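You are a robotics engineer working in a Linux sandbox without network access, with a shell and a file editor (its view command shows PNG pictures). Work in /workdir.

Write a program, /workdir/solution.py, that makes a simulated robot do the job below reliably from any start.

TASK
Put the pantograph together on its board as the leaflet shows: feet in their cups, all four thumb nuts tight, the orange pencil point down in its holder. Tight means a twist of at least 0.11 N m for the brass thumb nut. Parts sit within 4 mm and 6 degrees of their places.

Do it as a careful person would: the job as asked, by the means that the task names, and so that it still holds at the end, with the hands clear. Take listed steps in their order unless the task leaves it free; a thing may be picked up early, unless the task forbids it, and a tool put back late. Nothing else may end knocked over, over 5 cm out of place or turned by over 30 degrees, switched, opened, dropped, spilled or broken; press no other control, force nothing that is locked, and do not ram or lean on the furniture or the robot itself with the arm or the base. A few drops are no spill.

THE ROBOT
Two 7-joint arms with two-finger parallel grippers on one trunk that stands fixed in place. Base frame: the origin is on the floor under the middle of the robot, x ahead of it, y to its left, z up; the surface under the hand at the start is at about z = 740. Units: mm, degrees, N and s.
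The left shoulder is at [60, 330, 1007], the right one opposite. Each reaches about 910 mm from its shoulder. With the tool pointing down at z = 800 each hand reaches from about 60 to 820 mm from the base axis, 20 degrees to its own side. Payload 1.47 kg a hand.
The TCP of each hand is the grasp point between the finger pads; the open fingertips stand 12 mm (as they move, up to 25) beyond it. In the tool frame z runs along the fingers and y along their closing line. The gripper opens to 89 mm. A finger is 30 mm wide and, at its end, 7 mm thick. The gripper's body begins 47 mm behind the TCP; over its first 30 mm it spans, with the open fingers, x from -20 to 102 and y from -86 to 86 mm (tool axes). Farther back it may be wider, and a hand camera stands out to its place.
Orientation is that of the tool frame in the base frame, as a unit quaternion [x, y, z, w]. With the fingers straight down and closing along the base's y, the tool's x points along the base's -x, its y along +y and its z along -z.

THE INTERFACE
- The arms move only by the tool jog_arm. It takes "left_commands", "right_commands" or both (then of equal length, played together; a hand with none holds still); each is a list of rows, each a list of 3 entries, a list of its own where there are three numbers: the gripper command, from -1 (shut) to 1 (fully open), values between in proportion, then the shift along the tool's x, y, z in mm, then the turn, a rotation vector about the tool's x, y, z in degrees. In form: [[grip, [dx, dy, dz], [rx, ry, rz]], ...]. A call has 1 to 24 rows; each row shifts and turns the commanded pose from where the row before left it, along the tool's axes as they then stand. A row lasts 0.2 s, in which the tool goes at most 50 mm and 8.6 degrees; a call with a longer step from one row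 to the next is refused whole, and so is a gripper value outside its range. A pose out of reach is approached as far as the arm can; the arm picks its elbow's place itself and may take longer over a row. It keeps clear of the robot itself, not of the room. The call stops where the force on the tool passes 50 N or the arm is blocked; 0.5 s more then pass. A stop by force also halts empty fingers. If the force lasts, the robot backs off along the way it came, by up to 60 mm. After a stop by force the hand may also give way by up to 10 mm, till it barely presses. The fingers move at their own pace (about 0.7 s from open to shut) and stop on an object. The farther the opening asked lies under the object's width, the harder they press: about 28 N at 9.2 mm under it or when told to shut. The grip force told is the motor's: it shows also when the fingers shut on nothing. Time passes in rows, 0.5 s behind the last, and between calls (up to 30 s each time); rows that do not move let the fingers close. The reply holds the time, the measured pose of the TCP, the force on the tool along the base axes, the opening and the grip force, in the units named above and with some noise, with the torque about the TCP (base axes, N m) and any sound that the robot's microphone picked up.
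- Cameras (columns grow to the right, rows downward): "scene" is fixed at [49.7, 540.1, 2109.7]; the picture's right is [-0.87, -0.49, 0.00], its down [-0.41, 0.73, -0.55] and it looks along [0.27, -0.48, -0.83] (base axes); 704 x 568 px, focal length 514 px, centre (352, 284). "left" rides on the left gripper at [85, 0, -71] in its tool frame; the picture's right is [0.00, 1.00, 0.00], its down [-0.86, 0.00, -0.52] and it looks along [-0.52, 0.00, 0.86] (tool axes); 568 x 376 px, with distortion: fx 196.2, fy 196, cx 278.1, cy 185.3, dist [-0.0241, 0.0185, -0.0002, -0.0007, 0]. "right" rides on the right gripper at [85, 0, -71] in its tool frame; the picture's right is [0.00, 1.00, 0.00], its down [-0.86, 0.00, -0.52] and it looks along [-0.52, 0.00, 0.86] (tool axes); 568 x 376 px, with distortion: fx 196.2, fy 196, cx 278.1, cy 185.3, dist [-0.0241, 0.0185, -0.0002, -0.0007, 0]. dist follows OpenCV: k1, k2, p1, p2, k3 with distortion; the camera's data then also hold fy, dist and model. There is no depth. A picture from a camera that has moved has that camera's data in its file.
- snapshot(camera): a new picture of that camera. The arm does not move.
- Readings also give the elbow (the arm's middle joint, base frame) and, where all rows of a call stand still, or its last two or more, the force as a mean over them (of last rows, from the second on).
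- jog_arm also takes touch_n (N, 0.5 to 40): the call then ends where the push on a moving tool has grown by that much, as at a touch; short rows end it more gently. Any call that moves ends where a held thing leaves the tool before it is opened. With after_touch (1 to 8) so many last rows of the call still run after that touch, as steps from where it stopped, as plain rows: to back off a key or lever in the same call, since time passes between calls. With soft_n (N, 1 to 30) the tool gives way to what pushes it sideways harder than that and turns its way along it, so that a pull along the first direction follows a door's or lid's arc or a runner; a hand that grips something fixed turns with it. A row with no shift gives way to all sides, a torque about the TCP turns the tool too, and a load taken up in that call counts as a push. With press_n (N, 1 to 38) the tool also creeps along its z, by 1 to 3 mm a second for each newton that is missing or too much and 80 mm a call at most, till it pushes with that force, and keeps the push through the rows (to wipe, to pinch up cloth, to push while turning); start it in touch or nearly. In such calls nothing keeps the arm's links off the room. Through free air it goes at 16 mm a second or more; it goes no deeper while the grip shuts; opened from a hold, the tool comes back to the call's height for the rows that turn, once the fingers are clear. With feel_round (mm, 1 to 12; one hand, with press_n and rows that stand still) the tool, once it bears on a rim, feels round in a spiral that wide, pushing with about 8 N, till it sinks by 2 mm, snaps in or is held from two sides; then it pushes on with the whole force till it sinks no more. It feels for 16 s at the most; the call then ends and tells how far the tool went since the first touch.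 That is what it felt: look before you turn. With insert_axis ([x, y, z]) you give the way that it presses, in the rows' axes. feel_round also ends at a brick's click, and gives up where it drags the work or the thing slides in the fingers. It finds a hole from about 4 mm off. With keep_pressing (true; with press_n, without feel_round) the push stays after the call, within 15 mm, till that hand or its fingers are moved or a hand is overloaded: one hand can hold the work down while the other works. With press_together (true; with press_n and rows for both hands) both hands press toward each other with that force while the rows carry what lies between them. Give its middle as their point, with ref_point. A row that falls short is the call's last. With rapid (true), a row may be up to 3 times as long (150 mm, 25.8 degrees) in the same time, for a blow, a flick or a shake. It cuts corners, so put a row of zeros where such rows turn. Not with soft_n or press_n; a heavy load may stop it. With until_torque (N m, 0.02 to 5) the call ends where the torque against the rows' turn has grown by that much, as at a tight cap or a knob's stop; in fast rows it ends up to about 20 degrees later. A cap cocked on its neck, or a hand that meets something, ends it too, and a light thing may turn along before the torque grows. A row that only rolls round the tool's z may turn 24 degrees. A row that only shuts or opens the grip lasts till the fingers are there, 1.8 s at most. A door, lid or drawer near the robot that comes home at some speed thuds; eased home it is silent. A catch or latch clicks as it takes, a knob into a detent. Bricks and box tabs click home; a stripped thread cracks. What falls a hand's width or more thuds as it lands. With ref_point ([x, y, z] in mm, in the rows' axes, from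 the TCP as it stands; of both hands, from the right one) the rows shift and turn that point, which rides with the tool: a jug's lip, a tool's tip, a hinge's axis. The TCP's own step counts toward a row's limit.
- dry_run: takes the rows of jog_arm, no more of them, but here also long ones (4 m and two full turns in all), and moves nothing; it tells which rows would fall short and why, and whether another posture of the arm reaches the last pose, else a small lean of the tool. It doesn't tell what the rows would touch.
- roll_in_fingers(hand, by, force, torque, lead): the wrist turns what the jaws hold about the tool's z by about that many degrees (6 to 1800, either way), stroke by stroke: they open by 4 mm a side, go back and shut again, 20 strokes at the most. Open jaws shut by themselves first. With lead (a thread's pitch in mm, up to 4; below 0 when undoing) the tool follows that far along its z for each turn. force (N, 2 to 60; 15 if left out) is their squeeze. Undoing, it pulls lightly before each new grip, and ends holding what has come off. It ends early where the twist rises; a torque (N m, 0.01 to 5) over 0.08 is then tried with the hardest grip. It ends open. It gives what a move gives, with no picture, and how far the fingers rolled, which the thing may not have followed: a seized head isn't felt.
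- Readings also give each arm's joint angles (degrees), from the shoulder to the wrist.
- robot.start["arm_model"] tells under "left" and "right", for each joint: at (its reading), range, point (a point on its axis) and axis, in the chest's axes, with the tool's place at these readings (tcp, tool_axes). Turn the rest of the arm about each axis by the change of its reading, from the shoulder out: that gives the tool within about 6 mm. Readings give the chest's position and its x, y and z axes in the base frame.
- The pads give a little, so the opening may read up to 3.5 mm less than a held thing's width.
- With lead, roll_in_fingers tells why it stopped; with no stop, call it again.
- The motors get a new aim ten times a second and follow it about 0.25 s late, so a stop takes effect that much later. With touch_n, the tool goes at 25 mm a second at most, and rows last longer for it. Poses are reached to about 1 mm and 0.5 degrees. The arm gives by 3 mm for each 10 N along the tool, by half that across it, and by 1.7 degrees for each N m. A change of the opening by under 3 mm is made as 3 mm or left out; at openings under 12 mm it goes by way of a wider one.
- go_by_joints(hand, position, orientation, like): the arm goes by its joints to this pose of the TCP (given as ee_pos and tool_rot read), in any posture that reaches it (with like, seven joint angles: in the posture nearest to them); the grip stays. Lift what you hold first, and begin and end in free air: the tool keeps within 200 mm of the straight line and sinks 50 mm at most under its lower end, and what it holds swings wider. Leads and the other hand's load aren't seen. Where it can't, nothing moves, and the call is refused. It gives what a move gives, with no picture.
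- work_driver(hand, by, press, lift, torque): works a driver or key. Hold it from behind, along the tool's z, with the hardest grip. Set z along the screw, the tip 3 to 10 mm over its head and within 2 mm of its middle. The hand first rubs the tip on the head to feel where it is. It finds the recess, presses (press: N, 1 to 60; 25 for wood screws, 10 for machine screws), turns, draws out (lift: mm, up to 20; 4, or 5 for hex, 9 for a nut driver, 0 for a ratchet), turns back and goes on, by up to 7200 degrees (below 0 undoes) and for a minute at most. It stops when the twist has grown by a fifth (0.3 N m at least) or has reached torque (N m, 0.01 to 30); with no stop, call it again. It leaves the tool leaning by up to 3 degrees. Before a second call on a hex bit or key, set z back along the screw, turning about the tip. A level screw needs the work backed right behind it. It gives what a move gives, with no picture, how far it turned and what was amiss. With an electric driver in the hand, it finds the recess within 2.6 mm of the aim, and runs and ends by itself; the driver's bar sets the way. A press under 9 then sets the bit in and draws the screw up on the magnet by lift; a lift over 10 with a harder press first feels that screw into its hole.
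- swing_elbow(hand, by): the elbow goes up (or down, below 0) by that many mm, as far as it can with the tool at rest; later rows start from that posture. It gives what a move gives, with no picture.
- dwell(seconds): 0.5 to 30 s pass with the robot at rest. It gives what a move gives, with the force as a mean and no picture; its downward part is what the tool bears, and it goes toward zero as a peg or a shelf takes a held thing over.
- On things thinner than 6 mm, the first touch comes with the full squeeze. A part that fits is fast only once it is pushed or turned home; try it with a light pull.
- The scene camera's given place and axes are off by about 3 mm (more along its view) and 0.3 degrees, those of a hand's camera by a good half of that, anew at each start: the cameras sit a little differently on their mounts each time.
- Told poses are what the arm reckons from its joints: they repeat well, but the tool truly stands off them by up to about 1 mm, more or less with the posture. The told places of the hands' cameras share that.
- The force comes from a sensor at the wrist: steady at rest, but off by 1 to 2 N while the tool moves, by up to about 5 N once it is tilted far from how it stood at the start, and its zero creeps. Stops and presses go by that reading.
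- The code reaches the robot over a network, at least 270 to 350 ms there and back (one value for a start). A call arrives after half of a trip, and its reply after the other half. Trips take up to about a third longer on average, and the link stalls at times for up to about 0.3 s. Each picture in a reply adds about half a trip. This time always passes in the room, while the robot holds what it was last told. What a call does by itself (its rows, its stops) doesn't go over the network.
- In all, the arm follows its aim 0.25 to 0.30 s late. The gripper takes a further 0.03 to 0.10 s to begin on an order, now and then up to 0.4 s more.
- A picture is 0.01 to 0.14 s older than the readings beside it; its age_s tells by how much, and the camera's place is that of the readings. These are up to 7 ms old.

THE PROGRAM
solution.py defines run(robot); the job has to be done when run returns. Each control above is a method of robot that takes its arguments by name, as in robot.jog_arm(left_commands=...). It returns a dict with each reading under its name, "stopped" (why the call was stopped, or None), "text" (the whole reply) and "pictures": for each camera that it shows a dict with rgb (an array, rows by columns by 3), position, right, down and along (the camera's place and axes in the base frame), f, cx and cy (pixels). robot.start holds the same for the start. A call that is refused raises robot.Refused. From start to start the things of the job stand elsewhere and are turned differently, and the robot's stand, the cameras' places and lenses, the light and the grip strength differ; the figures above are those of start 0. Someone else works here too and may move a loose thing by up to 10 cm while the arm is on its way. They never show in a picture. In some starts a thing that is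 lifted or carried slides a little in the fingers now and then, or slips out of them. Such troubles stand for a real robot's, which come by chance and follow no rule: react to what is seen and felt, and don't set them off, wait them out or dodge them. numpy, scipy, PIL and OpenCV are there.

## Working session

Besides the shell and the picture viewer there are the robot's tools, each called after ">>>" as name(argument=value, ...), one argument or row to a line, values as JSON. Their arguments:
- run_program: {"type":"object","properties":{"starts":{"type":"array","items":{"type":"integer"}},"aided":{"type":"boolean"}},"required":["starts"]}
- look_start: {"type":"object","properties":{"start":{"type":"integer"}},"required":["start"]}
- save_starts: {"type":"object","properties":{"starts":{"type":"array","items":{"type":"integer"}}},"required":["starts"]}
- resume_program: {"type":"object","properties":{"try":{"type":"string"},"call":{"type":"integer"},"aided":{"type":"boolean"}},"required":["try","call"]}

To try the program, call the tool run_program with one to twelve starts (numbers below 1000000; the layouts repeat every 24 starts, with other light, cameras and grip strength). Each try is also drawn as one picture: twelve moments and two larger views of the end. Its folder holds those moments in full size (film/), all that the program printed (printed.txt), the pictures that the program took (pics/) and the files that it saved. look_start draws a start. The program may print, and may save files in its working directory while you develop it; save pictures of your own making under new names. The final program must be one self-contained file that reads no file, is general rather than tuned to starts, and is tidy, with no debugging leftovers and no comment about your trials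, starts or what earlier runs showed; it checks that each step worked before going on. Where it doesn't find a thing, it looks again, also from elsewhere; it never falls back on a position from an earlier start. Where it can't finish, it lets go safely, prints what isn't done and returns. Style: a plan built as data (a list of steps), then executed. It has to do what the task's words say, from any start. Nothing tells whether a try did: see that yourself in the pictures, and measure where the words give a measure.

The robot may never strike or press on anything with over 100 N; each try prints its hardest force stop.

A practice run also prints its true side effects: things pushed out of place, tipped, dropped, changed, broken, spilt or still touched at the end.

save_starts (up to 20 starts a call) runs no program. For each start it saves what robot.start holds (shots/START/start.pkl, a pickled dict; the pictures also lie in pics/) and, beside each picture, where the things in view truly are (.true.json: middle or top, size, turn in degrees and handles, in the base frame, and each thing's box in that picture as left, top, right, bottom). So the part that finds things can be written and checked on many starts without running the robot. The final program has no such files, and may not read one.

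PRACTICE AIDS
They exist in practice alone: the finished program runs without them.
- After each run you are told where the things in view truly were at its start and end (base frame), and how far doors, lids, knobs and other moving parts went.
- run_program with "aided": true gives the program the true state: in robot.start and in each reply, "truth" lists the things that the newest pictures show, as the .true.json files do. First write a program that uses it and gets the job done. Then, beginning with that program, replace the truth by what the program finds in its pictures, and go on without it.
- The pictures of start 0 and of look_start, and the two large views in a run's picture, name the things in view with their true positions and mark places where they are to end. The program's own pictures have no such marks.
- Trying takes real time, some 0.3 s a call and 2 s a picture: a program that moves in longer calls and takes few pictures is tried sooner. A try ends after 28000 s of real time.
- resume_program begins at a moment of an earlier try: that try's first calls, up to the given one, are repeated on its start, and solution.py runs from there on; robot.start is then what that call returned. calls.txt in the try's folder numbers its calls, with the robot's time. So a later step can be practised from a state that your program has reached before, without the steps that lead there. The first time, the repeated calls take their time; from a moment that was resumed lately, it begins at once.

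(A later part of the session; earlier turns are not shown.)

```bash
cd /workdir && cat src/50_bench.py
```

```text
# ---------------------------------------------------------------- looking and handling

SURVEY = {"left": ((545, 420), (685, 400), (685, 130), (545, 110)),
          "right": ((535, -120), (685, -100), (695, -340), (535, -360))}
REST = {"left": Pose((550, 490, SAFE_HEIGHT), attitude(18, 5)), "right": Pose((550, -490, SAFE_HEIGHT), attitude(-18, 5))}
GAUGE_LOOKS = ((230, 80, 5), (230, 0, 0, 25), (230, -80, 5))
BAR_LOOKS = (((205, 75, 5), (195, 0, -5), (205, -75, 5)), ((230, -45, 0), (230, 10, 0, 15), (230, 55, 0)))
NUT_LOOKS = (((155, 105, 0), (155, 0, 0), (155, -105, 0)), ((175, -70, 0), (175, 15, 0, 15), (175, 70, 0)))
RELAY_PRICE = 5.0


def levelled(pose, pitch_limit, roll_limit):
    """The pose without such small tilts as a resting thing does not have."""
    yaw, pitch, roll = Rotation.from_matrix(pose.R).as_euler("ZYX", degrees=True)
    angles = [yaw, pitch * (abs(pitch) > pitch_limit), roll * (abs(roll) > roll_limit)]
    return Pose(pose.p, Rotation.from_euler("ZYX", angles, degrees=True).as_matrix())


def resting(pose, views, relief):
    """A nut's pose, set square on the ground where the pictures and the ground allow no other way to lie."""
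    heights = relief.height(ring(12.0, 0.0) + pose.p, relief.top).clip(TABLE)
    for tilt, height in ((0.0, 10.0), (180.0, 6.0)):
        if abs(pose.tilt - tilt) < (25.0 if np.ptp(heights) < 1.0 else 9.0):
            ground = min(heights, key=lambda ground: abs(ground + height - pose.p[2]))
            if abs(ground + height - pose.p[2]) < 3.0:
                return fit(NUT, Pose((*pose.p[:2], ground + height), turn([tilt, 0, 0])), views, (2, 2, 0, 0, 0, 0))[0]
    return pose


class Hold:
    """A thing in a hand: the number of the grip, and the thing's pose in the tool's frame."""

    def __init__(self, arm, thing, number):
        self.arm, self.thing, self.number, self.grips = arm, thing, number, GRIPS[thing.kind]
        planned, held = self.grips.tools[number].inverse(), arm.tool.inverse() @ thing.pose
        if thing.kind.half:
            axis = held.R[:, np.argmax(abs(planned.R[1]))]
            parallel = np.array([0.0, np.sign(axis[1]), 0.0])
        else:
            axis = held.R[:, 2]
            parallel = unit(axis * [1.0, 0.0, 1.0])
        centred = (held.p[0], planned.p[1], held.p[2])
        self.pose = Pose(centred, turn(np.degrees(np.cross(axis, parallel))) @ held.R)

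    def tool_for(self, pose):
        return pose @ self.pose.inverse()

    def masked(self, views):
        return [view.without([Thing(self.thing.kind, view.tool @ self.pose)]) for view in views]

    def gauge(self, views):
        """Takes the thing's pose in the fingers anew from pictures, as it may have slid."""
        kind, held, views = self.thing.kind, self.pose, [view.from_tool() for view in views]
        slack = abs(held.R.T) @ np.array([[3.0, 0.3, 1.5], [0.2, 1.0, 0.1]] if kind.half else [[0.8, 0.4, 1.5], [0.0, 2.0, 0.0]]).T
        pose, support = fit(kind, held, views, slack.T.ravel(), (4, 3, 2, 1.5, 1.5))
        if support < 0.65:
            guesses = [held.shifted(-self.arm.tool.R[2] * [slid, 0, slid]) for slid in (0, 3, 6)]
            guesses += [held.shifted([slid, 0, 0]) for slid in (-8, 8)]
            guesses += [held.turned([0, angle, 0], np.array([0, 0, 18.0])) for angle in (-8, 8)]
            other, better = best_fit(kind, guesses, views, slack.T.ravel() * (5.0 if kind.half else 1.5))
            if better > max(support + 0.1, 0.45):
                pose, support = other, better
        if kind is NUT:                             # it is too small for one camera to tell its distance
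            pose = Pose(CAMERA_IN_TOOL + unit(pose.p - CAMERA_IN_TOOL) * np.linalg.norm(held.p - CAMERA_IN_TOOL), pose.R)
        if support > 0.35:
            self.pose = pose
        self.thing.pose = self.arm.tool @ self.pose
        if self.arm.opening < self.grips.widths[self.number] - 4.0 or kind.half and support < 0.35:
            raise Trouble(f"the {kind.name} is not in the fingers as it was")


class Bench:
    """The two arms, and what is known of the things on the table."""

    def __init__(self, robot):
        self.arms = {side: Arm(robot, side) for side in SHOULDER}
        self.parked, self.hold = set(), None
        self.backdrop = np.full(FIELD.shape[:2], TABLE + 140.0, np.float32)
        self.board, self.trays, self.nuts, self.fitted = Thing(BOARD), [], [], {}
        self.parts = {kind: Thing(kind) for kind in (RED, GREEN, BLUE, YELLOW, PENCIL)}
        self.things, self.seated = {BOARD: self.board, **self.parts}, [self.board]
        self.chance = np.random.default_rng(0)

    def where(self, kind):
        return self.things[kind].pose

    def movables(self, *but):
        return [thing for thing in [*self.parts.values(), *self.nuts] if thing.pose and thing not in but]

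    def relief(self, *but):
        return Relief([self.board] * bool(self.board.pose) + self.trays + self.movables(*but), self.backdrop)

    def seat(self, thing, pose):
        """Takes a thing as part of the pantograph from now on."""
        thing.pose = pose
        self.seated += [thing] * (thing not in self.seated)

    def park(self, side):
        if side not in self.parked:
            self.arms[side].travel(REST[side], self.relief())
            self.parked.add(side)

    def arm(self, side):
        """That arm, with the other one out of its way."""
        self.park("left" if side == "right" else "right")
        self.parked.discard(side)
        return self.arms[side]

    def nearer(self, point):
        """The hand to look at a point with: the one at work, unless the other is much nearer."""
        return min(SHOULDER, key=lambda side: np.linalg.norm(point - SHOULDER[side]) + 60.0 * (side in self.parked))

    def look_from(self, side, point, stands):
        """Pictures of a point, one from each stand as `Arm.facing` takes it."""
        arm, relief, views = self.arm(side), self.relief(), []
        if arm.asked < 89.0:
            arm.grip(89.0)
        for stand in stands:
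            tool = arm.facing(point, *stand)
            lack = 15.0 - relief.gap(stack([tool]), np.vstack(hand_points(89)), relief.wide)[0]
            arm.travel(eased(side, tool.raised(max(0.0, lack))), relief)
            views.append(arm.look())
        return views

    def sweep(self, side):
        """Pictures of that hand's half of the table."""
        self.park(side)
        arm, views = self.arm(side), []
        arm.grip(89.0)
        for x, y in SURVEY[side]:
            arm.jump(Pose((x, y, SAFE_HEIGHT + 5.0), attitude(0.0, CAMERA_TILT)))
            views.append(arm.look())
        return views

    def survey(self, doubt):
        """Finds the board, gauges each camera's seat on it, and finds all the rest."""
        for side, arm in self.arms.items():
            arm.jump(REST[side])
            self.parked.add(side)
        pictures = {side: self.sweep(side) for side in SURVEY}
        views = pictures["left"] + pictures["right"]
        board = find_board(BOARD, views)
        for side in ("right", "left"):
            if board is None:
                raise Trouble("the board is not to be seen")
            own = pictures[side] + self.look_from(side, board([-30, 0, 0]), GAUGE_LOOKS)
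            board, share, seat = fit(BOARD, board, own, (3, 3, 0.3, 0, 0, 1), (6, 4, 3, 2, 1.5), (2, 2, 3, 0.25, 0.25, 0.25))
            if share < 0.3:
                raise Trouble("the board is not where it seemed to be")
            self.arms[side].mount = self.arms[side].mount @ seat
        self.board.pose, self.trays, self.backdrop = board, find_trays(views, board), find_backdrop(views, board)
        self.take_stock(views)

    def surveyed(self, look):
        return any(thing.pose for thing in self.parts.values())

    def take_stock(self, views):
        """Finds all that is not yet part of the pantograph."""
        for kind, thing in self.parts.items():
            if thing not in self.seated:
                thing.pose = find_pencil(views) if kind is PENCIL else find_bar(kind, views)
        self.nuts = [nut for nut in self.nuts if nut in self.fitted.values()]
        self.nuts += [Thing(NUT, Pose(spot)) for spot in self.nut_spots(views)]

    def review(self):
        """Looks the whole table over again."""
        views = self.sweep("left") + self.sweep("right")
        found = find_board(self.whole(), views)
        if found and not self.board_shift(views):
            self.shift_board(found @ self.board.pose.inverse())
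        self.take_stock(views)

    def whole(self):
        """The looks of the board with all that sits on it."""
        back = self.board.pose.inverse()
        pieces = [Piece((back @ thing.pose)(piece.points), piece.tone) for thing in self.seated for piece in thing.kind.solids]
        plain = [piece for piece in pieces if piece.tone not in ("other", "brass")]
        return Kind("pantograph", plain, [piece for piece in pieces if piece not in plain])

    def board_shift(self, views):
        """The move from where the board is thought to be to where pictures show it; None if they don't."""
        views = [view.without(self.movables(*self.seated)) for view in views]
        pose, share = fit(self.whole(), self.board.pose, views, (6, 6, 1.5, 0, 0, 1.5), (12, 8, 5, 3, 2, 1.5))
        return flat(*pose.p[:2], self.board.pose.p[2], pose.yaw) @ self.board.pose.inverse() if share > 0.35 else None

    def shift_board(self, shift):
        for thing in self.seated:
            thing.pose = shift @ thing.pose

    def inspect(self, point, stands):
        """Pictures of a point on the board. The board slides easily, so its place is taken anew from them."""
        views = self.look_from(self.nearer(point), point, stands)
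        shift = self.board_shift(views)
        note("inspect", shift and shift(point) - point, shift and shift.yaw)
        if shift and np.linalg.norm(shift(point) - point) > 1.2:
            self.shift_board(shift)
        return views

    def loose_nut(self, near, doubt):
        """A nut that is on no stud yet, the nearer to that point the better."""
        if all(nut in self.seated or not nut.pose for nut in self.nuts):
            self.review()
        loose = [nut for nut in self.nuts if nut.pose and nut not in self.seated]
        loose = loose[:4 - sum(thing.kind is NUT for thing in self.seated)]
        if not loose:
            raise Trouble("no loose nut is to be seen")
        return min(loose, key=lambda nut: np.linalg.norm(nut.pose.p - near) + 100.0 * doubt * self.chance.random())

    def nut_spots(self, views):
        """Places on the table that look like a nut and are none of the known things."""
        known = self.movables() + [Thing(SOCKET, self.trays[0].pose)]
        relief = Relief([], self.backdrop)
        return [spot for spot in brass_spots([view.without(known) for view in views]) if relief.height(spot, relief.top) < TABLE + 30.0
                and all(np.linalg.norm((spot - nut.pose.p)[:2]) > 20.0 for nut in known if nut.kind is NUT)]

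    def search(self, thing, views):
        """The thing's pose in these pictures, if they show it."""
        if thing.kind is PENCIL:
            return find_pencil(views)
        if thing.kind is not NUT:
            pose = find_bar(thing.kind, views)
            return pose and levelled(pose, 2.0, 10.0)
        last, thing.pose = thing.pose.p, None
        spot = min(self.nut_spots(views), key=lambda spot: np.linalg.norm(spot - last), default=None)
        if spot is None or np.linalg.norm(spot - last) > 150.0:
            return None
        if np.linalg.norm((spot - last)[:2]) > 45.0:
            return Pose(spot)
        views = [view.without(self.movables()) for view in views]
        pose = find_nut(views, spot)
        return pose and resting(pose, views, self.relief())

    def locate(self, thing):
        """Finds a thing anew: where it was last seen, else anywhere on the table. Gives the close pictures."""
        for look in (0, 0, 1):
            if not thing.pose and thing.kind is not NUT:
                self.review()
            if thing.pose:
                middle = thing.pose(thing.kind.corners).mean(0)
                views = self.look_from(self.nearer(middle), middle, (NUT_LOOKS if thing.kind is NUT else BAR_LOOKS)[look])
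                thing.pose = self.search(thing, views)
                if thing.pose and np.linalg.norm(thing.pose(thing.kind.corners).mean(0) - middle) < 30.0:
                    return views
        raise Trouble(f"the {thing.kind.name} is not to be found")

    def reach(self, arm, thing, grip, opening, views, others):
        """Puts the open fingers round a thing, after a last look from close by in which `others` may hide it."""
        kind, tool = thing.kind, thing.pose @ grip
        arm.grip(opening)
        arm.travel(tool.shifted(40.0 * pad_way(tool)), self.relief())
        close = arm.look().without(others)
        if fit(kind, thing.pose, [close], (2, 2, 1, 1, 1, 1))[1] < 0.35:
            raise Trouble(f"the {kind.name} is no longer where it was")
        slack = (2, 2, 1, 0, 0.3, 1) if kind.half else (2, 2, 0.2, 0, 0, 0)
        thing.pose, _ = fit(kind, thing.pose, [close] * 2 + [view.without(others) for view in views], slack)
        tool = thing.pose @ grip
        arm.settle(tool.shifted(28.0 * pad_way(tool)), 0.5)
        if not arm.move(tool, 5.0, touch_n=4.0) and np.linalg.norm(arm.tool.p - tool.p) > 1.5:
            raise Trouble(f"something is in the way of the fingers at the {kind.name}")
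        arm.settle(tool, 0.5, 1)

    def pick(self, thing, side, number, tool, views):
        """Takes a thing with that grip."""
        arm, grips = self.arm(side), GRIPS[thing.kind]
        thing.pose = tool @ grips.tools[number].inverse()
        self.reach(arm, thing, grips.tools[number], grips.openings[number], views, self.movables(thing))
        hold = Hold(arm, thing, number)
        if abs(arm.grip(0.0) - grips.widths[number]) > 2.0:
            raise Trouble(f"the fingers did not close on the {thing.kind.name} as they should")
        self.hold = hold
        if not arm.move(arm.aim.raised(grips.lift), 6.0):
            raise Trouble(f"the {thing.kind.name} did not come up: {arm.reply['stopped']}")
        hold.gauge([arm.look()])

    def carry(self, pose):
        hold = self.hold
        try:
            hold.arm.travel(hold.tool_for(pose), self.relief(hold.thing), [hold.pose(hold.thing.kind.points)])
        finally:
            hold.thing.pose = hold.arm.tool @ hold.pose

    def sight_over(self, pose, aside):
        """Two pictures with the held thing to either side of a pose, and with that thing left out of them."""
        views = []
        for way in (-1.0, 1.0):
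            self.carry(pose.shifted(way * aside * self.hold.tool_for(pose).R[:, 1]))
            views.append(self.hold.arm.look())
        self.hold.gauge(views)
        return self.hold.masked(views)

    def let_go(self):
        hold, self.hold = self.hold, None
        hold.thing.pose = hold.arm.tool @ hold.pose
        hold.arm.withdraw(hold.grips.openings[hold.number])

    def put_down(self, pose):
        hold, arm = self.hold, self.hold.arm
        self.carry(pose.raised(14.0))
        hold.gauge([arm.look()])
        arm.move(hold.tool_for(pose).raised(10.0))
        arm.move(hold.tool_for(pose).raised(-1.0), 1.5, touch_n=2.5)
        self.let_go()

    def fetch(self, thing, place, doubt):
        """Gets a thing into a hand so that it can be set in that place, putting it down for a new grip if need be.

        Gives the place, turned as the grip has it. The more `doubt`, the more the choice strays from the best grip.
        """
        grips = GRIPS[thing.kind]
        for _ in range(6):
            views = self.locate(thing)
            relief = self.relief(thing)
            picks, tools, wanted, ends = {}, {}, {}, {}
            for side in SHOULDER:
                picks[side], tools[side] = grips.costs(side, thing.pose, relief)
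                wanted[side], ends[side] = grips.costs(side, place, relief)
                picks[side] += doubt * self.chance.random(len(grips.prices))
                wanted[side] += grips.prices + grips.preferences
            cost, side = min(((picks[side] + wanted[side]).min(), side) for side in SHOULDER)
            number, stop = (picks[side] + wanted[side]).argmin(), None
            if thing.kind is NUT and thing.pose.tilt > 0.1:
                cost = np.inf
            if cost > RELAY_PRICE:
                relay = grips.relay(relief, picks, wanted)
                if relay[0] + RELAY_PRICE < cost:
                    cost, side, number, stop = relay
            if not np.isfinite(cost):
                raise Trouble(f"no hand can get a useful grip on the {thing.kind.name}")
            self.pick(thing, side, number, tools[side][number], views)
            if stop is None:
                return ends[side][number] @ grips.tools[number].inverse()
            self.put_down(stop)
        raise Trouble(f"the {thing.kind.name} does not come to lie as it should")

    def recover(self):
        """Sets down whatever a hand holds, in a free place if it can, and lifts the hands clear."""
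        hold = self.hold
        if hold and hold.arm.opening > 3.0:
            try:
                self.put_down(hold.grips.free_place(self.relief(hold.thing), hold.arm.side, hold.number))
            except Trouble:
                hold.arm.move(hold.arm.aim.raised(TABLE + 20.0 - hold.arm.aim.p[2]), 4.0, touch_n=3.0)
        if self.hold:
            self.let_go()
        for side, arm in self.arms.items():
            if side not in self.parked and arm.asked < 89.0 and not hold:
                arm.withdraw(max(arm.asked, arm.opening + 12.0))
```

```bash
cd /workdir && cat src/60_bars.py src/70_nuts.py src/80_pencil.py src/90_plan.py
```

```text
# ---------------------------------------------------------------- the bars

def spanning(first, second, offset=0.0):
    """The pose of a level bar with two of its points over these; `offset` is their middle along it."""
    return Pose((first + second) / 2.0, turn(UP * bearing(second - first))) @ Pose([-offset, 0.0, 0.0])


def bar_place(kind, where):
    """Where a bar belongs, going by what it is to rest on; `where` gives the pose of a kind of thing."""
    if kind in (RED, GREEN):
        board = where(BOARD)
        return spanning(*board([PIVOT, APEX] if kind is RED else [TRACER, BLUE_JOINT])).raised(17.0)
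    red, green = where(RED), where(GREEN)
    if kind is BLUE:
        return spanning(red([110, 0, 0]), green([55, 0, 0]), -55.0).raised(6.0)
    return spanning(green([-55, 0, 0]), red([0, 0, 0])).raised(6.0)


def misfit(kind, pose, place):
    """How far the worse end of a bar is from its place: sideways, and in height."""
    ends = box((12.0 - kind.half, kind.half - 12.0), (0,), (0,))
    way = -1 if kind is YELLOW and pose.R[:, 0] @ place.R[:, 0] < 0 else 1
    miss = pose(ends)[::way] - place(ends)
    return np.linalg.norm(miss[:, :2], axis=1).max(), abs(miss[:, 2]).max()


def sighted(bench, thing, views, carried=lambda view: []):
    """Where these pictures show a thing whose place is known, with their own small error."""
    shown = [view.without(bench.movables(thing) + carried(view)) for view in views]
    pose, share = fit(thing.kind, thing.pose, shown, (1.5, 1.5, 1.5, 0, 0, 0.3), (3, 2, 1.5, 1.5))
    return pose if share > 0.4 else thing.pose


def bar_seated(bench, kind, look):
    thing = bench.parts[kind]
    views = bench.inspect(bar_place(kind, bench.where).p, BAR_LOOKS[look])
    place = bar_place(kind, bench.where)
    board = sighted(bench, bench.board, views)
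    above = [bench.parts[other] for other in (BLUE, YELLOW) if other is not kind] + bench.nuts
    way = spun(UP * 180.0 * (place.R[:, 0] @ thing.pose.R[:, 0] < 0))
    pose, share = best_fit(kind, [place @ way, thing.pose], [view.without(above) for view in views], (3, 3, 3, 2, 3, 2))
    thing.pose = bench.board.pose @ board.inverse() @ pose
    aside, high = misfit(kind, thing.pose, place)
    note("check", kind.name, share, aside, high, place.inverse()(thing.pose(box((12.0 - kind.half, kind.half - 12.0), (0,), (0,)))).ravel(), board.p - bench.board.pose.p)
    if share < 0.4 or aside > 3.5 or high > (2.0 if kind in (RED, GREEN) else 4.0):
        return False
    thing.pose = flat(*thing.pose.p[:2], place.p[2], thing.pose.yaw)
    bench.seated.add(thing)
    return True


def seat_bar(bench, kind, doubt):
    thing, grips = bench.parts[kind], GRIPS[kind]
    place = bar_place(kind, bench.where)
    arm, number, held, tool = bench.fetch_for(thing, place, doubt)
    if (tool @ held).R[:, 0] @ place.R[:, 0] < 0:
        held = held @ spun(UP * 180.0)
    clear = 3.0 + {RED: 15.0, GREEN: 3.0, BLUE: 18.0, YELLOW: 18.0}[kind]
    views = []
    for aside in (-30.0, 30.0):
        bench.carry(arm, thing, held, (place @ Pose([0.0, aside, 0.0])).raised(clear + 22.0))
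        views.append(arm.look())
    held = bench.in_hand(arm, thing, held, views)
    place = bar_place(kind, lambda other: sighted(bench, bench.things[other], views, lambda view: [Thing(kind, view.tool @ held)]))
    arm.move((place @ held.inverse()).raised(clear + 22.0))
    for offset in search_pattern(1.3):
        tool = (place @ held.inverse()).shifted(place.R @ offset)
        arm.settle(tool.raised(clear))
        left = arm.lower(tool.p[2] - 2.0)
        f = arm.force, arm.torque
        held = bench.in_hand(arm, thing, held, [arm.look()])
        note("seat", kind.name, offset, left - 2.0, misfit(kind, thing.pose, place), arm.tool.p - tool.p, *f)
        if misfit(kind, thing.pose, place)[1] < min(4.0, clear - 3.6):
            break
        arm.move(arm.aim.raised(clear + 4.0), 4.0)
    else:
        raise Trouble(f"the {kind.name} does not go down in its place")
    bench.let_go(arm, grips.openings[number])


# ---------------------------------------------------------------- the nuts

PITCH, NUT_WIDTH = 1.0, 23.6
NUT_HOME, THREAD_START, STUD_TOUCH = 19.0, 25.4, 31.0
SNUG, TIGHT, ENOUGH = 0.09, 0.15, 0.2
GIVE = 0.25


def on_stud(bar, x, height):
    """The pose of a nut over the stud at `x`, that high above the middle of the bar."""
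    return Pose(bar([x, 0.0, 0.0]) + UP * height)


def start_nut(bench, kind, x, doubt):
    grips = GRIPS[NUT]
    place = on_stud(bench.where(kind), x, THREAD_START)
    thing = bench.fitted[kind, x] = bench.loose_nut(place.p, [nut for key, nut in bench.fitted.items() if key != (kind, x)], doubt)
    arm, number, held, tool = bench.fetch_for(thing, place, doubt)
    way = Pose(R=(tool @ grips.tools[number].inverse()).R)
    views = []
    for aside in (-26.0, 26.0):
        bench.carry(arm, thing, held, place.shifted(tool.R[:, 1] * aside + UP * 24.0) @ way)
        views.append(arm.look())
    held = bench.in_hand(arm, thing, held, views)
    shift = bench.board_shift([view.without([Thing(NUT, view.tool @ held)]) for view in views]) or Pose()
    note("shift", shift(place.p) - place.p)
    tool = Pose(shift(place.p), way.R) @ held.inverse()
    arm.move(tool.raised(24.0))
    if not arm.insert(tool, STUD_TOUCH - THREAD_START, 1.2):
        raise Trouble("the nut does not go onto its stud")
    thing.pose = arm.tool @ held
    bench.let_go(arm, grips.openings[number])


def nut_on_stud(bench, kind, x, look, highest=THREAD_START + 3.0):
    """Whether pictures show the nut on its stud, no higher than that."""
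    thing = bench.fitted[kind, x]
    views = bench.inspect(on_stud(bench.where(kind), x, NUT_HOME).p, NUT_LOOKS[look])
    views = [view.without([nut for nut in bench.nuts if nut is not thing]) for view in views]
    guesses = [on_stud(bench.where(kind), x, height) for height in (NUT_HOME, THREAD_START, STUD_TOUCH)]
    pose, share = best_fit(NUT, guesses, views, (2, 2, 3, 0, 0, 0))
    miss = pose.p - on_stud(bench.where(kind), x, 0.0).p
    note("nut_on_stud", kind.name, x, share, miss)
    if share < 0.35 or np.linalg.norm(miss[:2]) > 4.0 or not NUT_HOME - 2.5 < miss[2] < highest:
        return False
    thing.pose = pose
    bench.seated.add(thing)
    return True


def nut_down(bench, kind, x, look):
    return nut_on_stud(bench, kind, x, look, NUT_HOME + 2.5)


def best_stroke(bench, thing, home, doubt):
    """The longest easy turn of a hand round a nut: the hand, the grip's number, the nut's first yaw and the angle."""
    grips, relief, step = GRIPS[NUT], bench.relief(thing), 8.0
    among = np.flatnonzero(grips.tools.R[:, 2, 2] < -0.5)
    prices = grips.prices[among] + 5.0 * abs(grips.tools.R[among, 0, 2]) + (grips.tools[among].inverse().p[:, 0] / 6.0) ** 2
    prices += doubt * bench.chance.random(len(among))
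    best = (np.inf,)
    for side in SHOULDER:
        yaws = bearing(home.p - SHOULDER[side]) + np.arange(144.0, -145.0, -step)
        tools = stack([flat(*home.p, yaw) for yaw in yaws])[:, None] @ grips.tools[among]
        worst = awkwardness(side, tools, grips.openings[among], relief, 24.0) + prices
        for count in range(1, len(yaws)):
            worst = np.maximum(worst[:-1], worst[1:])
            first, grip = np.unravel_index(worst.argmin(), worst.shape)
            best = min(best, (worst.min() + 700.0 / (count * step), side, among[grip], yaws[first], count * step))
    if not np.isfinite(best[0]) or best[-1] < 32.0:
        raise Trouble("no hand can turn the nut")
    return best[1:]


def screw_path(arm, held, angle, step):
    """Tool poses that turn the nut that far clockwise, following its thread."""
    return [arm.aim @ held @ flat(0.0, 0.0, -PITCH * part / 360.0, -part) @ held.inverse()
            for part in np.linspace(0.0, angle, math.ceil(abs(angle) / step) + 1)[1:]]


def twist_on(arm, held):
    """The torque on the tool about the nut's axis."""
    return (arm.torque - np.cross(arm.tool.R @ held.p / 1000.0, arm.force))[2]


def idle_twist(arm, held):
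    total = 0.0
    for _ in range(2):
        arm.rest()
        total += twist_on(arm, held)
    return total / 2.0


def draw_tight(arm, held, span, opening):
    """Turns the nut on in small steps while its twist grows, and lets go of it; gives the highest twist."""
    zero, highest = idle_twist(arm, held), 0.0
    arm.grip(0.0)
    for turned in np.arange(4.0, min(span, 60.0), 4.0):
        arm.follow(screw_path(arm, held, 4.0, 4.0))
        twist = twist_on(arm, held) - zero
        note("  twist", turned, twist, arm.force, arm.opening)
        highest = max(highest, twist)
        if twist > ENOUGH or twist < highest - 0.06 > SNUG or turned > 20.0 and highest < 0.06:
            break
    arm.grip(opening)
    return highest + zero - idle_twist(arm, held)


def stroke(arm, held, span, step, opening):
    """Turns the nut once by the span; gives whether it ran freely, and its side forces at the start and at the end."""
    idle = arm.force
    if abs(arm.grip(0.0) - NUT_WIDTH) > 2.0:
        raise Trouble("the fingers did not close on the nut as they should")
    across = arm.tool.R[:, 1]
    early = across * (across @ (arm.force - idle))
    a = (arm.tool @ held).p; t = twist_on(arm, held)
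    free = arm.follow(screw_path(arm, held, span, step), until_torque=SNUG)
    loaded = arm.force
    note("turn", arm.opening, a, (arm.tool @ held).p, early, twist_on(arm, held) - t, free, arm.joints.round())
    arm.grip(opening)
    return free, early * [1, 1, 0], (loaded - arm.force) * [1, 1, 0]


def tighten_nut(bench, kind, x, doubt):
    """Runs the nut down stroke by stroke. Side forces would walk the board away, so each stroke's path gives in to them."""
    thing, grips = bench.fitted[kind, x], GRIPS[NUT]
    home = Pose((*thing.pose.p[:2], bench.where(kind).p[2] + NUT_HOME))
    side, number, yaw, span = best_stroke(bench, thing, home, doubt)
    note("stroke", side, grips.tools[number].inverse(), yaw, span)
    arm, held, opening = bench.arm(side), grips.tools[number].inverse(), grips.openings[number]
    high = thing.pose.p[2] - home.p[2]
    thing.pose = flat(*thing.pose.p, yaw)
    bench.reach(arm, thing, Pose(-high * UP) @ grips.tools[number], opening, bench.look_from(side, thing.pose.p, NUT_LOOKS[0][::2]), [])
    first, leverage = arm.aim, np.linalg.pinv(np.eye(3) - turn(-span * UP))
    for left in np.arange(high / PITCH * 360.0, -900.0, -span):
        free, early, late = stroke(arm, held, span, 8.0 if left > span + 200.0 else 4.0, opening)
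        note("  late", late, held.p)
        if free:
            first = first.shifted(GIVE * early)
            held = held.shifted(first.R.T @ leverage @ (GIVE * (late - early)))
        arm.swing_back(first, held)
        if not free:
            twist = draw_tight(arm, held, span, opening)
            note("tight", twist, left)
            if twist > TIGHT:
                return bench.let_go(arm, opening)
            arm.swing_back(first, held)
    raise Trouble("the nut does not get tight")


# ---------------------------------------------------------------- the pencil

HOLDER_DEPTH = 40.0


def in_holder(blue):
    """The pencil's pose with its point on the board, in the blue bar's holder."""
    return Pose((*blue([110.0, 0.0, 0.0])[:2], BOARD_TOP))


def seat_pencil(bench, doubt):
    thing, grips = bench.parts[PENCIL], GRIPS[PENCIL]
    place = in_holder(bench.where(BLUE))
    arm, number, held, tool = bench.fetch_for(thing, place, doubt)
    way = Pose(R=(tool @ grips.tools[number].inverse()).R)
    views = []
    for aside in (-26.0, 26.0):
        bench.carry(arm, thing, held, place.shifted(tool.R[:, 1] * aside + UP * (HOLDER_DEPTH + 14.0)) @ way)
        views.append(arm.look())
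    held = bench.in_hand(arm, thing, held, views)
    place = in_holder(sighted(bench, bench.parts[BLUE], views, lambda view: [Thing(PENCIL, view.tool @ held)]))
    tool = place @ way @ held.inverse()
    arm.move(tool.raised(HOLDER_DEPTH + 14.0))
    if not arm.insert(tool, HOLDER_DEPTH, 2.5):
        raise Trouble("the pencil does not go into its holder")
    thing.pose = arm.tool @ held
    bench.let_go(arm, grips.openings[number])


def pencil_seated(bench, look):
    views = bench.inspect(in_holder(bench.where(BLUE))(70.0 * UP), BAR_LOOKS[look])
    thing, place = bench.parts[PENCIL], in_holder(bench.where(BLUE))
    holder = Thing(HOLDER, place)
    pose, share = best_fit(PENCIL, [place, place.raised(10.0)], [view.without([holder]) for view in views], (2, 2, 4, 2, 2, 0))
    note("pencil_seated", share, pose.p - place.p, pose)
    if share > 0.4:
        thing.pose = pose
    return share > 0.4 and np.linalg.norm(pose(20.0 * UP) - place(20.0 * UP)) < 4.0 and pose.tilt < 6.0


# ---------------------------------------------------------------- the plan

Step = collections.namedtuple("Step", "words action check what")
STUDS = (("the red bar's middle stud", RED, 0.0), ("the red bar's end stud", RED, 110.0),
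         ("the green bar's tracer stud", GREEN, -55.0), ("the green bar's foot stud", GREEN, 55.0))
ATTEMPTS = 7

PLAN = [Step("find the board and the parts", Bench.survey, Bench.surveyed, ())]
PLAN += [Step(f"set the {kind.name} in its place", seat_bar, bar_seated, (kind,)) for kind in (RED, GREEN, BLUE, YELLOW)]
for words, *stud in STUDS:
    PLAN += [Step(f"set a nut on {words}", start_nut, nut_on_stud, stud),
             Step(f"tighten the nut on {words}", tighten_nut, nut_down, stud)]
PLAN += [Step("set the pencil in its holder", seat_pencil, pencil_seated, ())]


def carry_out(robot, bench, step):
    """Tries a step until a look, or a second one from elsewhere, shows it done; gives what is wrong, if anything."""
    wrong = None
    for attempt in range(ATTEMPTS):
        try:
            if wrong:
                bench.recover()
            step.action(bench, *step.what, 1.5 * attempt)
            if any(step.check(bench, *step.what, look) for look in range(2)):
                return None
            wrong = "the pictures do not show it done"
        except (Trouble, robot.Refused) as trouble:
            wrong = str(trouble)
        note("RETRY", step.words, wrong)
    return wrong


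def run(robot):
    bench = Bench(robot)
    for number, step in enumerate(PLAN):
        wrong = carry_out(robot, bench, step)
        if wrong:
            print(f"Could not {step.words}: {wrong}.")
            print("Not done: " + "; ".join(later.words for later in PLAN[number:]) + ".")
            break
    else:
        print("The pantograph is put together.")
    try:
        bench.recover()
        for side in SHOULDER:
            bench.park(side)
    except (Trouble, robot.Refused) as trouble:
        print(f"The hands are not at rest: {trouble}.")
```

```bash
cd /workdir && cat src/30_find.py; cat dbg.py plan.sh build.sh st.sh ed.py
```

```text
# ---------------------------------------------------------------- finding things

CELL = 3.0
FIELD = np.stack(np.meshgrid(np.arange(430.0, 1030.0, CELL), np.arange(-640.0, 680.0, CELL)), -1)
PATCH = np.stack(np.meshgrid(np.arange(-40.0, 41.0), np.arange(-40.0, 41.0), [0.0]), -1)[:, :, 0]


def disc(size):
    return cv2.getStructuringElement(cv2.MORPH_ELLIPSE, (size, size))


def seen_from_above(view, image, z):
    """A picture's values laid out on the level plane at that height, and where they are known."""
    pixels = view.project(np.dstack([FIELD, np.full(FIELD.shape[:2], z)]))
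    free = view.sample(pixels, view.free)
    return view.sample(pixels, image) * free, free


def best_rectangles(evidence, length, width, rim, step):
    """For each yaw, the place where a rectangle of that size stands out most; best first."""
    half = int(math.hypot(length, width) / 2 / CELL + rim / CELL) + 1
    offsets = np.stack(np.meshgrid(*[np.arange(-half, half + 1) * CELL] * 2), -1)
    found = []
    for yaw in np.arange(0.0, 180.0, step):
        along, across = abs(offsets @ heading(yaw)[:2]), abs(offsets @ heading(yaw + 90)[:2])
        inside = (along < length / 2) & (across < width / 2)
        around = (along < length / 2 + rim) & (across < width / 2 + rim) & ~inside
        kernel = (inside / inside.sum() - 0.7 * around / around.sum()).astype(np.float32)
        _, score, _, (col, row) = cv2.minMaxLoc(cv2.filter2D(evidence, -1, kernel, borderType=cv2.BORDER_CONSTANT))
        found.append((score, FIELD[row, col], yaw))
    return sorted(found, key=lambda item: -item[0])


def merged(views, tone, z):
    layers = [seen_from_above(view, view.tone(tone), z) for view in views]
    return sum(layer[0] for layer in layers) / np.maximum(sum(layer[1] for layer in layers), 0.5)


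def likeness(views, points, tone):
    """How much the pictures show that tone at these points, where they show them."""
    free = np.array([view.at(points, view.free) for view in views])
    values = np.array([view.at(points, view.tone(tone)) for view in views])
    return float((free * values).sum() / (free.sum() + 0.2 * len(points)))


def find_board(kind, views):
    white = merged(views, "white", BOARD_TOP)
    _, (x, y), yaw = best_rectangles(white, 380.0, 250.0, 12.0, 2.0)[0]
    tries = []
    for way in (yaw, yaw + 180.0):
        pose, _ = fit(SHEET, flat(x, y, BOARD_TOP, way), views, (9, 9, 0, 0, 0, 3), (8, 4, 2))
        tries.append(fit(kind, pose, views, (3, 3, 0, 0, 0, 1), (4, 2, 1.5)))
    pose, support = max(tries, key=lambda item: item[1])
    return pose if support > 0.3 else None


def find_trays(views, board):
    """The wooden side boards left and right of the board."""
    wood = merged(views, "wood", TRAY_TOP) * (FIELD[..., 0] > 500.0)
    trays = []
    for kind, sign in ((STAND_TRAY, 1.0), (RACK_TRAY, -1.0)):
        _, (x, y), yaw = best_rectangles(wood * (sign * (FIELD[..., 1] - board.p[1]) > 0), 280.0, 180.0, 12.0, 2.0)[0]
        trays.append(Thing(kind, fit(kind, flat(x, y, TRAY_TOP, wrap(2 * yaw) / 2), views, (6, 6, 0, 0, 0, 2), (5, 3, 2))[0]))
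    return trays


def find_backdrop(views, board):
    """Heights over the field: the table, a little less past its edges, and the leaflet leaning back behind the board."""
    local = abs(board.inverse()(np.dstack([FIELD, np.zeros(FIELD.shape[:2])])))
    outside = np.maximum(local[..., 0] - 190.0, local[..., 1] - 125.0)
    colour = np.dstack([sum(seen_from_above(view, view.rgb[..., k].copy(), TABLE)[0] for view in views) for k in range(3)])
    hue = colour / (colour.sum(-1, keepdims=True) + 1.0)
    usual = np.median(hue[(outside > 6.0) & (outside < 30.0)], 0)
    table = cv2.morphologyEx((np.linalg.norm(hue - usual, axis=-1) < 0.035).astype(np.uint8), cv2.MORPH_OPEN, disc(7))
    cv2.fillConvexPoly(table, cv2.convexHull(cv2.findNonZero(table | (outside < 0.0))), 1)
    paper = (merged(views, "white", TABLE) > 0.5) & (outside > 15.0) & (FIELD[..., 0] > board.p[0] + 100.0)
    behind = np.cumsum(np.maximum.accumulate(cv2.morphologyEx(paper.astype(np.uint8), cv2.MORPH_OPEN, disc(5)), 1), 1) * CELL
    return (TABLE - 1.0 + table + np.minimum(3.0 * behind, 270.0)).astype(np.float32)


def on_ray(view, point, z):
    return view.pose.p + (point - view.pose.p) * (z - view.pose.p[2]) / (point[2] - view.pose.p[2])


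def dark_parts_shown(kind, pose, views):
    """How dark the pictures are where a bar's feet or pencil holder would show beside its body."""
    total = count = 0.0
    for view in views:
        region = np.zeros_like(view.free)
        for piece in kind.solids:
            if piece.tone == "black":
                view.paint(region, pose(piece.points), 1.0)
        view.paint(region, pose(kind.fitted[0].points), 0.0, 1)
        region *= view.free
        total, count = total + (region * view.tone("black")).sum(), count + region.sum()
    return total / (count + 10.0)


def best_fit(kind, guesses, views, slack, bonus=lambda pose: 0.0):
    """The best of several guesses at a thing's pose, refined, and how well the pictures bear it out."""
    tries = [(0.0, guess, 0.0) for guess in guesses]
    for keep, reaches in ((len(tries), (6, 4)), (4, (4, 3, 2, 1.5))):
        fits = [fit(kind, pose, views, slack, reaches) for _, pose, _ in tries[:keep]]
        tries = sorted(((support + bonus(pose), pose, support) for pose, support in fits), key=lambda item: -item[0])
    return tries[0][1:]


def showing(views, point, count):
    """The nearest few pictures that show a point."""
    views = [view for view in views if view.at([point], view.free)[0] > 0.5]
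    return sorted(views, key=lambda view: np.linalg.norm(view.pose.p - point))[:count]


def find_rod(views, tone, half, width):
    """The pose, x along it, of a long thing of that tone that lies about level."""
    line = np.linspace(-half + 6, half - 6, 24)[:, None] * [1.0, 0.0, 0.0]
    sightings = [(0.15, None)]
    for view in views:
        evidence, _ = seen_from_above(view, view.tone(tone), 765.0)
        if evidence.sum() > width * half / 30.0:
            _, (x, y), yaw = best_rectangles(evidence, 2.0 * half, width, 12.0, 3.0)[0]
            for z in np.arange(TABLE + 4.0, TABLE + 48.0, 4.0):
                pose = Pose(on_ray(view, np.array([x, y, 765.0]), z), turn(UP * yaw))
                sightings.append((likeness(views, pose(line), tone), pose))
    pose = max(sightings, key=lambda item: item[0])[1]
    if pose is None:
        return None
    shifts = np.arange(-half - 80.0, half + 81.0, 2.0)
    line = pose(shifts[:, None] * [1.0, 0.0, 0.0])
    shown = np.array([view.at(line, view.free) > 0.9 for view in views])
    values = np.where(shown, [view.at(line, view.tone(tone)) for view in views], 0.0)
    evidence = (values.max(0) + values.sum(0) / np.maximum(shown.sum(0), 1) - 0.6) * shown.any(0)
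    return pose @ Pose([shifts[np.argmax(np.convolve(evidence, np.ones(round(half) + 1), "same"))], 0.0, 0.0])


def find_bar(kind, views):
    pose = find_rod(views, kind.tone, kind.half, 18.0)
    if pose is None:
        return None
    views = showing(views, pose.p, 4)
    turns = [(0.0, 0.0)] if kind is YELLOW else [(way, roll) for way in (0, 180) for roll in (0, 100, -100, 180)]
    shifts = (0.0, 10.0, 20.0) if kind is BLUE else (0.0,)
    guesses = [pose @ spun(UP * way) @ Pose([shift, 0, 0], turn([roll, 0, 0])) for way, roll in turns for shift in shifts]
    pose, support = best_fit(kind, guesses, views, (8, 6, 6, 4, 5, 4),
                             lambda pose: 0.5 * dark_parts_shown(kind, pose, views) + 0.05 * pose.R[2, 2])
    return pose if support > 0.3 else None


def find_pencil(views):
    """The pencil's pose: its point, with z toward the blunt end."""
    standing = np.min([merged(views, "orange", z) for z in (808.0, 824.0, 840.0)], 0)
    _, score, _, (col, row) = cv2.minMaxLoc(cv2.GaussianBlur(standing, (0, 0), 1.0))
    if score > 0.15:
        guesses = [Pose((*FIELD[row, col], TRAY_TOP))]
    else:
        lying = find_rod(views, "orange", 46.0, 10.0)
        if lying is None:
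            return None
        guesses = [lying @ Pose(R=turn([0, way, 0])) @ Pose(-60.0 * UP) for way in (90.0, -90.0)]
    pose, support = best_fit(PENCIL, guesses, showing(views, guesses[0](80.0 * UP), 4), (4, 4, 2, 3, 3, 0))
    return pose if support > 0.3 else None


def brass_spots(views):
    """Places that look like a thumb nut, clearest first."""
    total = weight = 0.0
    for view in views:
        pixels = view.project(np.dstack([FIELD, np.full(FIELD.shape[:2], TABLE + 15.0)]))
        seen = view.sample(pixels, view.free) / (1.0 + np.sum((FIELD - view.pose.p[:2]) ** 2, -1) / 200.0 ** 2) ** 2
        total, weight = total + seen * view.sample(pixels, view.tone("brass")), weight + seen
    brass = (total / (weight + 0.05)).astype(np.float32)
    score = cv2.GaussianBlur(brass, (0, 0), 2.0) - 0.7 * cv2.GaussianBlur(brass, (0, 0), 7.0)
    spots = []
    while len(spots) < 8:
        _, best, _, (col, row) = cv2.minMaxLoc(score)
        if best < 0.15:
            break
        spots.append(np.array([*FIELD[row, col], TABLE + 15.0]))
        cv2.circle(score, (col, row), 6, 0.0, -1)
    return spots


def find_nut(views, spot):
    """The pose of the nut near a spot, from close pictures; z points away from its collar."""
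    rays = []
    for view in views:
        region = np.zeros_like(view.free)
        view.paint(region, spot + lathe((17, -10), (17, 10)), 1.0)
        weight = view.sample(view.project(spot + PATCH), view.tone("brass") * view.free * region)
        if weight.sum() > 60.0:
            way = unit(spot + np.tensordot(weight, PATCH, 2) / weight.sum() - view.pose.p)
            rays.append((np.eye(3) - np.outer(way, way), view.pose.p))
    if len(rays) < 2:
        return None
    middle = np.linalg.solve(sum(across for across, _ in rays) + 0.02 * np.eye(3),
                             sum(across @ eye for across, eye in rays) + 0.02 * spot)
    turns = [np.zeros(3), heading(0) * 180.0] + [heading(way) * tilt for tilt in (30, 60, 90, 130) for way in range(0, 360, 45)]
    pose, support = best_fit(NUT, [Pose(middle, turn(vector)) for vector in turns], views, (4, 4, 4, 12, 12, 0))
    return pose if support > 0.4 else None


import time, pickle, traceback
np.set_printoptions(precision=2, suppress=True, linewidth=250)
LOG = open('log.txt', 'a', buffering=1); T0 = time.time(); STATE = dict(calls=0, clock=0, pics=2)
def short(x):
    if isinstance(x, Pose): return f'<{x.p.round(1)} y{x.yaw:.1f} t{x.tilt:.1f}>' if x.p.ndim == 1 else '<poses>'
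    if isinstance(x, (float, np.floating)): return f'{x:.2f}'
    if isinstance(x, (tuple, list)): return '(' + ' '.join(map(short, x)) + ')' if len(x) < 7 else '[..]'
    if isinstance(x, Thing): return x.kind.name
    if isinstance(x, Kind): return x.name
    if isinstance(x, Arm): return x.side
    if isinstance(x, np.ndarray): return str(x) if x.size < 13 else '[.]'
    return str(x) if isinstance(x, (str, int, bool, type(None), np.integer, np.bool_, np.str_)) else '.'
def note(*a): print(f'[{time.time()-T0:.0f}s c{STATE["calls"]} p{STATE["pics"]}]', *map(short, a), file=LOG)
def traced(owner, name, args=True):
    f = getattr(owner, name) if owner else globals()[name]
    def g(*a, **k):
        try: r = f(*a, **k)
        except Trouble as e: note(name, 'TROUBLE', str(e)); raise
        note(name, *(a[1 if owner else 0:] if args else ()), '->', r); return r
    setattr(owner, name, g) if owner else globals().__setitem__(name, g)
_read = Arm.read
def read(self, reply):
    _read(self, reply); STATE['clock'] = reply.get('clock')
    if reply.get('stopped') and 'touch' not in str(reply['stopped']): note('STOP', self.side, reply['stopped'][:200])
    if 'sound' in reply['text'].lower() or 'heard' in reply['text'].lower(): note('SOUND', [l for l in reply['text'].splitlines() if 'sound' in l.lower() or 'heard' in l.lower()])
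    if abs(self.joints[4]) > 100 or self.joints[5] < 3 or abs(self.joints[6]) > 170: note('JOINTS', self.side, self.joints.round())
    print(STATE['calls'], self.side[0], self.tool.p.round(), angles_of(self.tool.R).round(), 'J', self.joints.round(), 'E', np.round(reply[self.side + '_elbow']), 'P', np.round(posture(self.side, self.tool)), 'w', self.opening, 'F', self.force, self.torque, file=JLOG)
JLOG = open('joints.txt', 'a', buffering=1)
Arm.read = read
VIEWS = []
_look = Arm.look
def look(self):
    v = _look(self); STATE['pics'] += 1; v.n = STATE['pics']
    VIEWS.append(dict(n=v.n, side=self.side, tool=(self.tool.p, self.tool.R), opening=self.opening, mount=(self.mount.p, self.mount.R))); pickle.dump(VIEWS, open('views.pkl', 'wb')); return v
Arm.look = look
FITS = []
_fit = fit
def fit(kind, pose, views, slack, *a, **k):
    r = _fit(kind, pose, views, slack, *a, **k)
    import sys
    who = sys._getframe(1).f_code.co_name
    if who not in ('best_fit', '<listcomp>', 'find_board', 'find_trays'):
        note('  fit', who, kind, [v.n for v in views][:6], 's', r[1], r[0], 'd', (pose.inverse() @ r[0]).p, turn_of(pose.R.T @ r[0].R))
    return r
class Counting:
    def __init__(self, robot): self._r = robot
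    def __getattr__(self, n):
        f = getattr(self._r, n)
        if n in ('start', 'Refused'): return f
        def g(*a, **k):
            STATE['calls'] += 1; return f(*a, **k)
        return g
for n in ('pick', 'in_hand', 'put_down', 'locate'): traced(Bench, n)
traced(Grips, 'relay', False)
for n in ('find_bar', 'find_pencil', 'find_nut', 'nut_spots'): traced(None, n)
def P_(p): return None if p is None else (p.p, p.R)
def save(bench, name='state'):
    pickle.dump(dict(parts={k.name: P_(t.pose) for k, t in bench.parts.items()}, board=P_(bench.board.pose), trays=[P_(t.pose) for t in bench.trays],
        nuts=[P_(t.pose) for t in bench.nuts], backdrop=bench.backdrop, mounts={s: P_(a.mount) for s, a in bench.arms.items()}, calls=STATE['calls'],
        parked=set(bench.parked), seated=[t in bench.seated for t in [*bench.parts.values(),*bench.nuts]], fitted={(k.name,x):bench.nuts.index(n) for (k,x),n in bench.fitted.items()}, asked={s: a.asked for s, a in bench.arms.items()}), open(name + '.pkl', 'wb')); note('SAVED', name)
def load(robot, path):
    import glob, zlib, base64
    st = pickle.loads(zlib.decompress(base64.b64decode(path))); bench = Bench(robot); Q = lambda p: None if p is None else Pose(*p)
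    for k, t in bench.parts.items(): t.pose = Q(st['parts'][k.name])
    bench.board.pose = Q(st['board']); bench.trays = [Thing(k, Q(p)) for k, p in zip((STAND_TRAY, RACK_TRAY), st['trays'])]
    bench.nuts = [Thing(NUT, Q(p)) for p in st['nuts']]; bench.backdrop = st['backdrop']; bench.parked = st.get('parked', set())
    bench.fitted = {({k.name: k for k in bench.parts}[k], x): bench.nuts[i] for (k, x), i in st.get('fitted', {}).items()}
    bench.seated |= {t for t, s in zip([*bench.parts.values(),*bench.nuts], st.get('seated', [1,1,1,1])) if s}
    for s, a in bench.arms.items(): a.mount = Q(st['mounts'][s]); a.asked = st.get('asked', {}).get(s, 89.0)
    return bench
def guarded(f):
    def run(robot):
        try: f(Counting(robot))
        except Exception as e: print(repr(e)[:200]); print(traceback.format_exc(), file=LOG)
    return run
#!/bin/bash
# plan.sh "python list of step numbers" [resume]: dev build that runs those steps of PLAN, saving the state after each
cd /workdir
cat > x9.py <<PY

@guarded
def run(robot):
    bench = load(robot, SAVED) if "$2" else Bench(robot)
    for n in $1:
        wrong = carry_out(robot, bench, PLAN[n]); note('STEP', n, PLAN[n].words, wrong, STATE['clock'])
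        if wrong: print(n, wrong); break
        bench.arms['left'].rest(); save(bench, f's{n}')
    bench.recover()
    for side in SHOULDER: bench.park(side)
PY
if [ -n "$2" ]; then ./build.sh src/90_plan.py dbg.py st.py x9.py; else ./build.sh src/90_plan.py dbg.py x9.py; fi
#!/bin/bash
# build.sh [experiment.py]  -> solution.py
cd /workdir
if [ -n "$1" ]; then cat src/[0-8]*.py "$@" > solution.py; else cat src/*.py > solution.py; fi
python3 -m py_compile solution.py && wc -l solution.py
#!/bin/bash
# st.sh runprefix name -> st.py with SAVED state; prints the call number
python3 - "$1" "$2" <<'PY'
import sys,glob,zlib,base64,pickle
f=glob.glob(f'/workdir/runs/{sys.argv[1]}*/{sys.argv[2]}.pkl')[0]; b=open(f,'rb').read()
open('/workdir/st.py','w').write('\nSAVED=%r\n'%base64.b64encode(zlib.compress(b)).decode()); print(f,'calls',pickle.loads(b)['calls'])
PY
def sub(f,a,b,n=1):
    f=[g for g in __import__('glob').glob('/workdir/src/'+f+'*.py')+[f] if __import__('os').path.exists(g)][0]
    s=open(f).read(); assert s.count(a)==n,(f,a,s.count(a)); open(f,'w').write(s.replace(a,b))
def between(f,a,b,new):
    f=[g for g in __import__('glob').glob('/workdir/src/'+f+'*.py')+[f] if __import__('os').path.exists(g)][0]
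    s=open(f).read(); i=s.index(a); j=len(s) if b is None else s.index(b,i+1); open(f,'w').write(s[:i]+new+s[j:])
```

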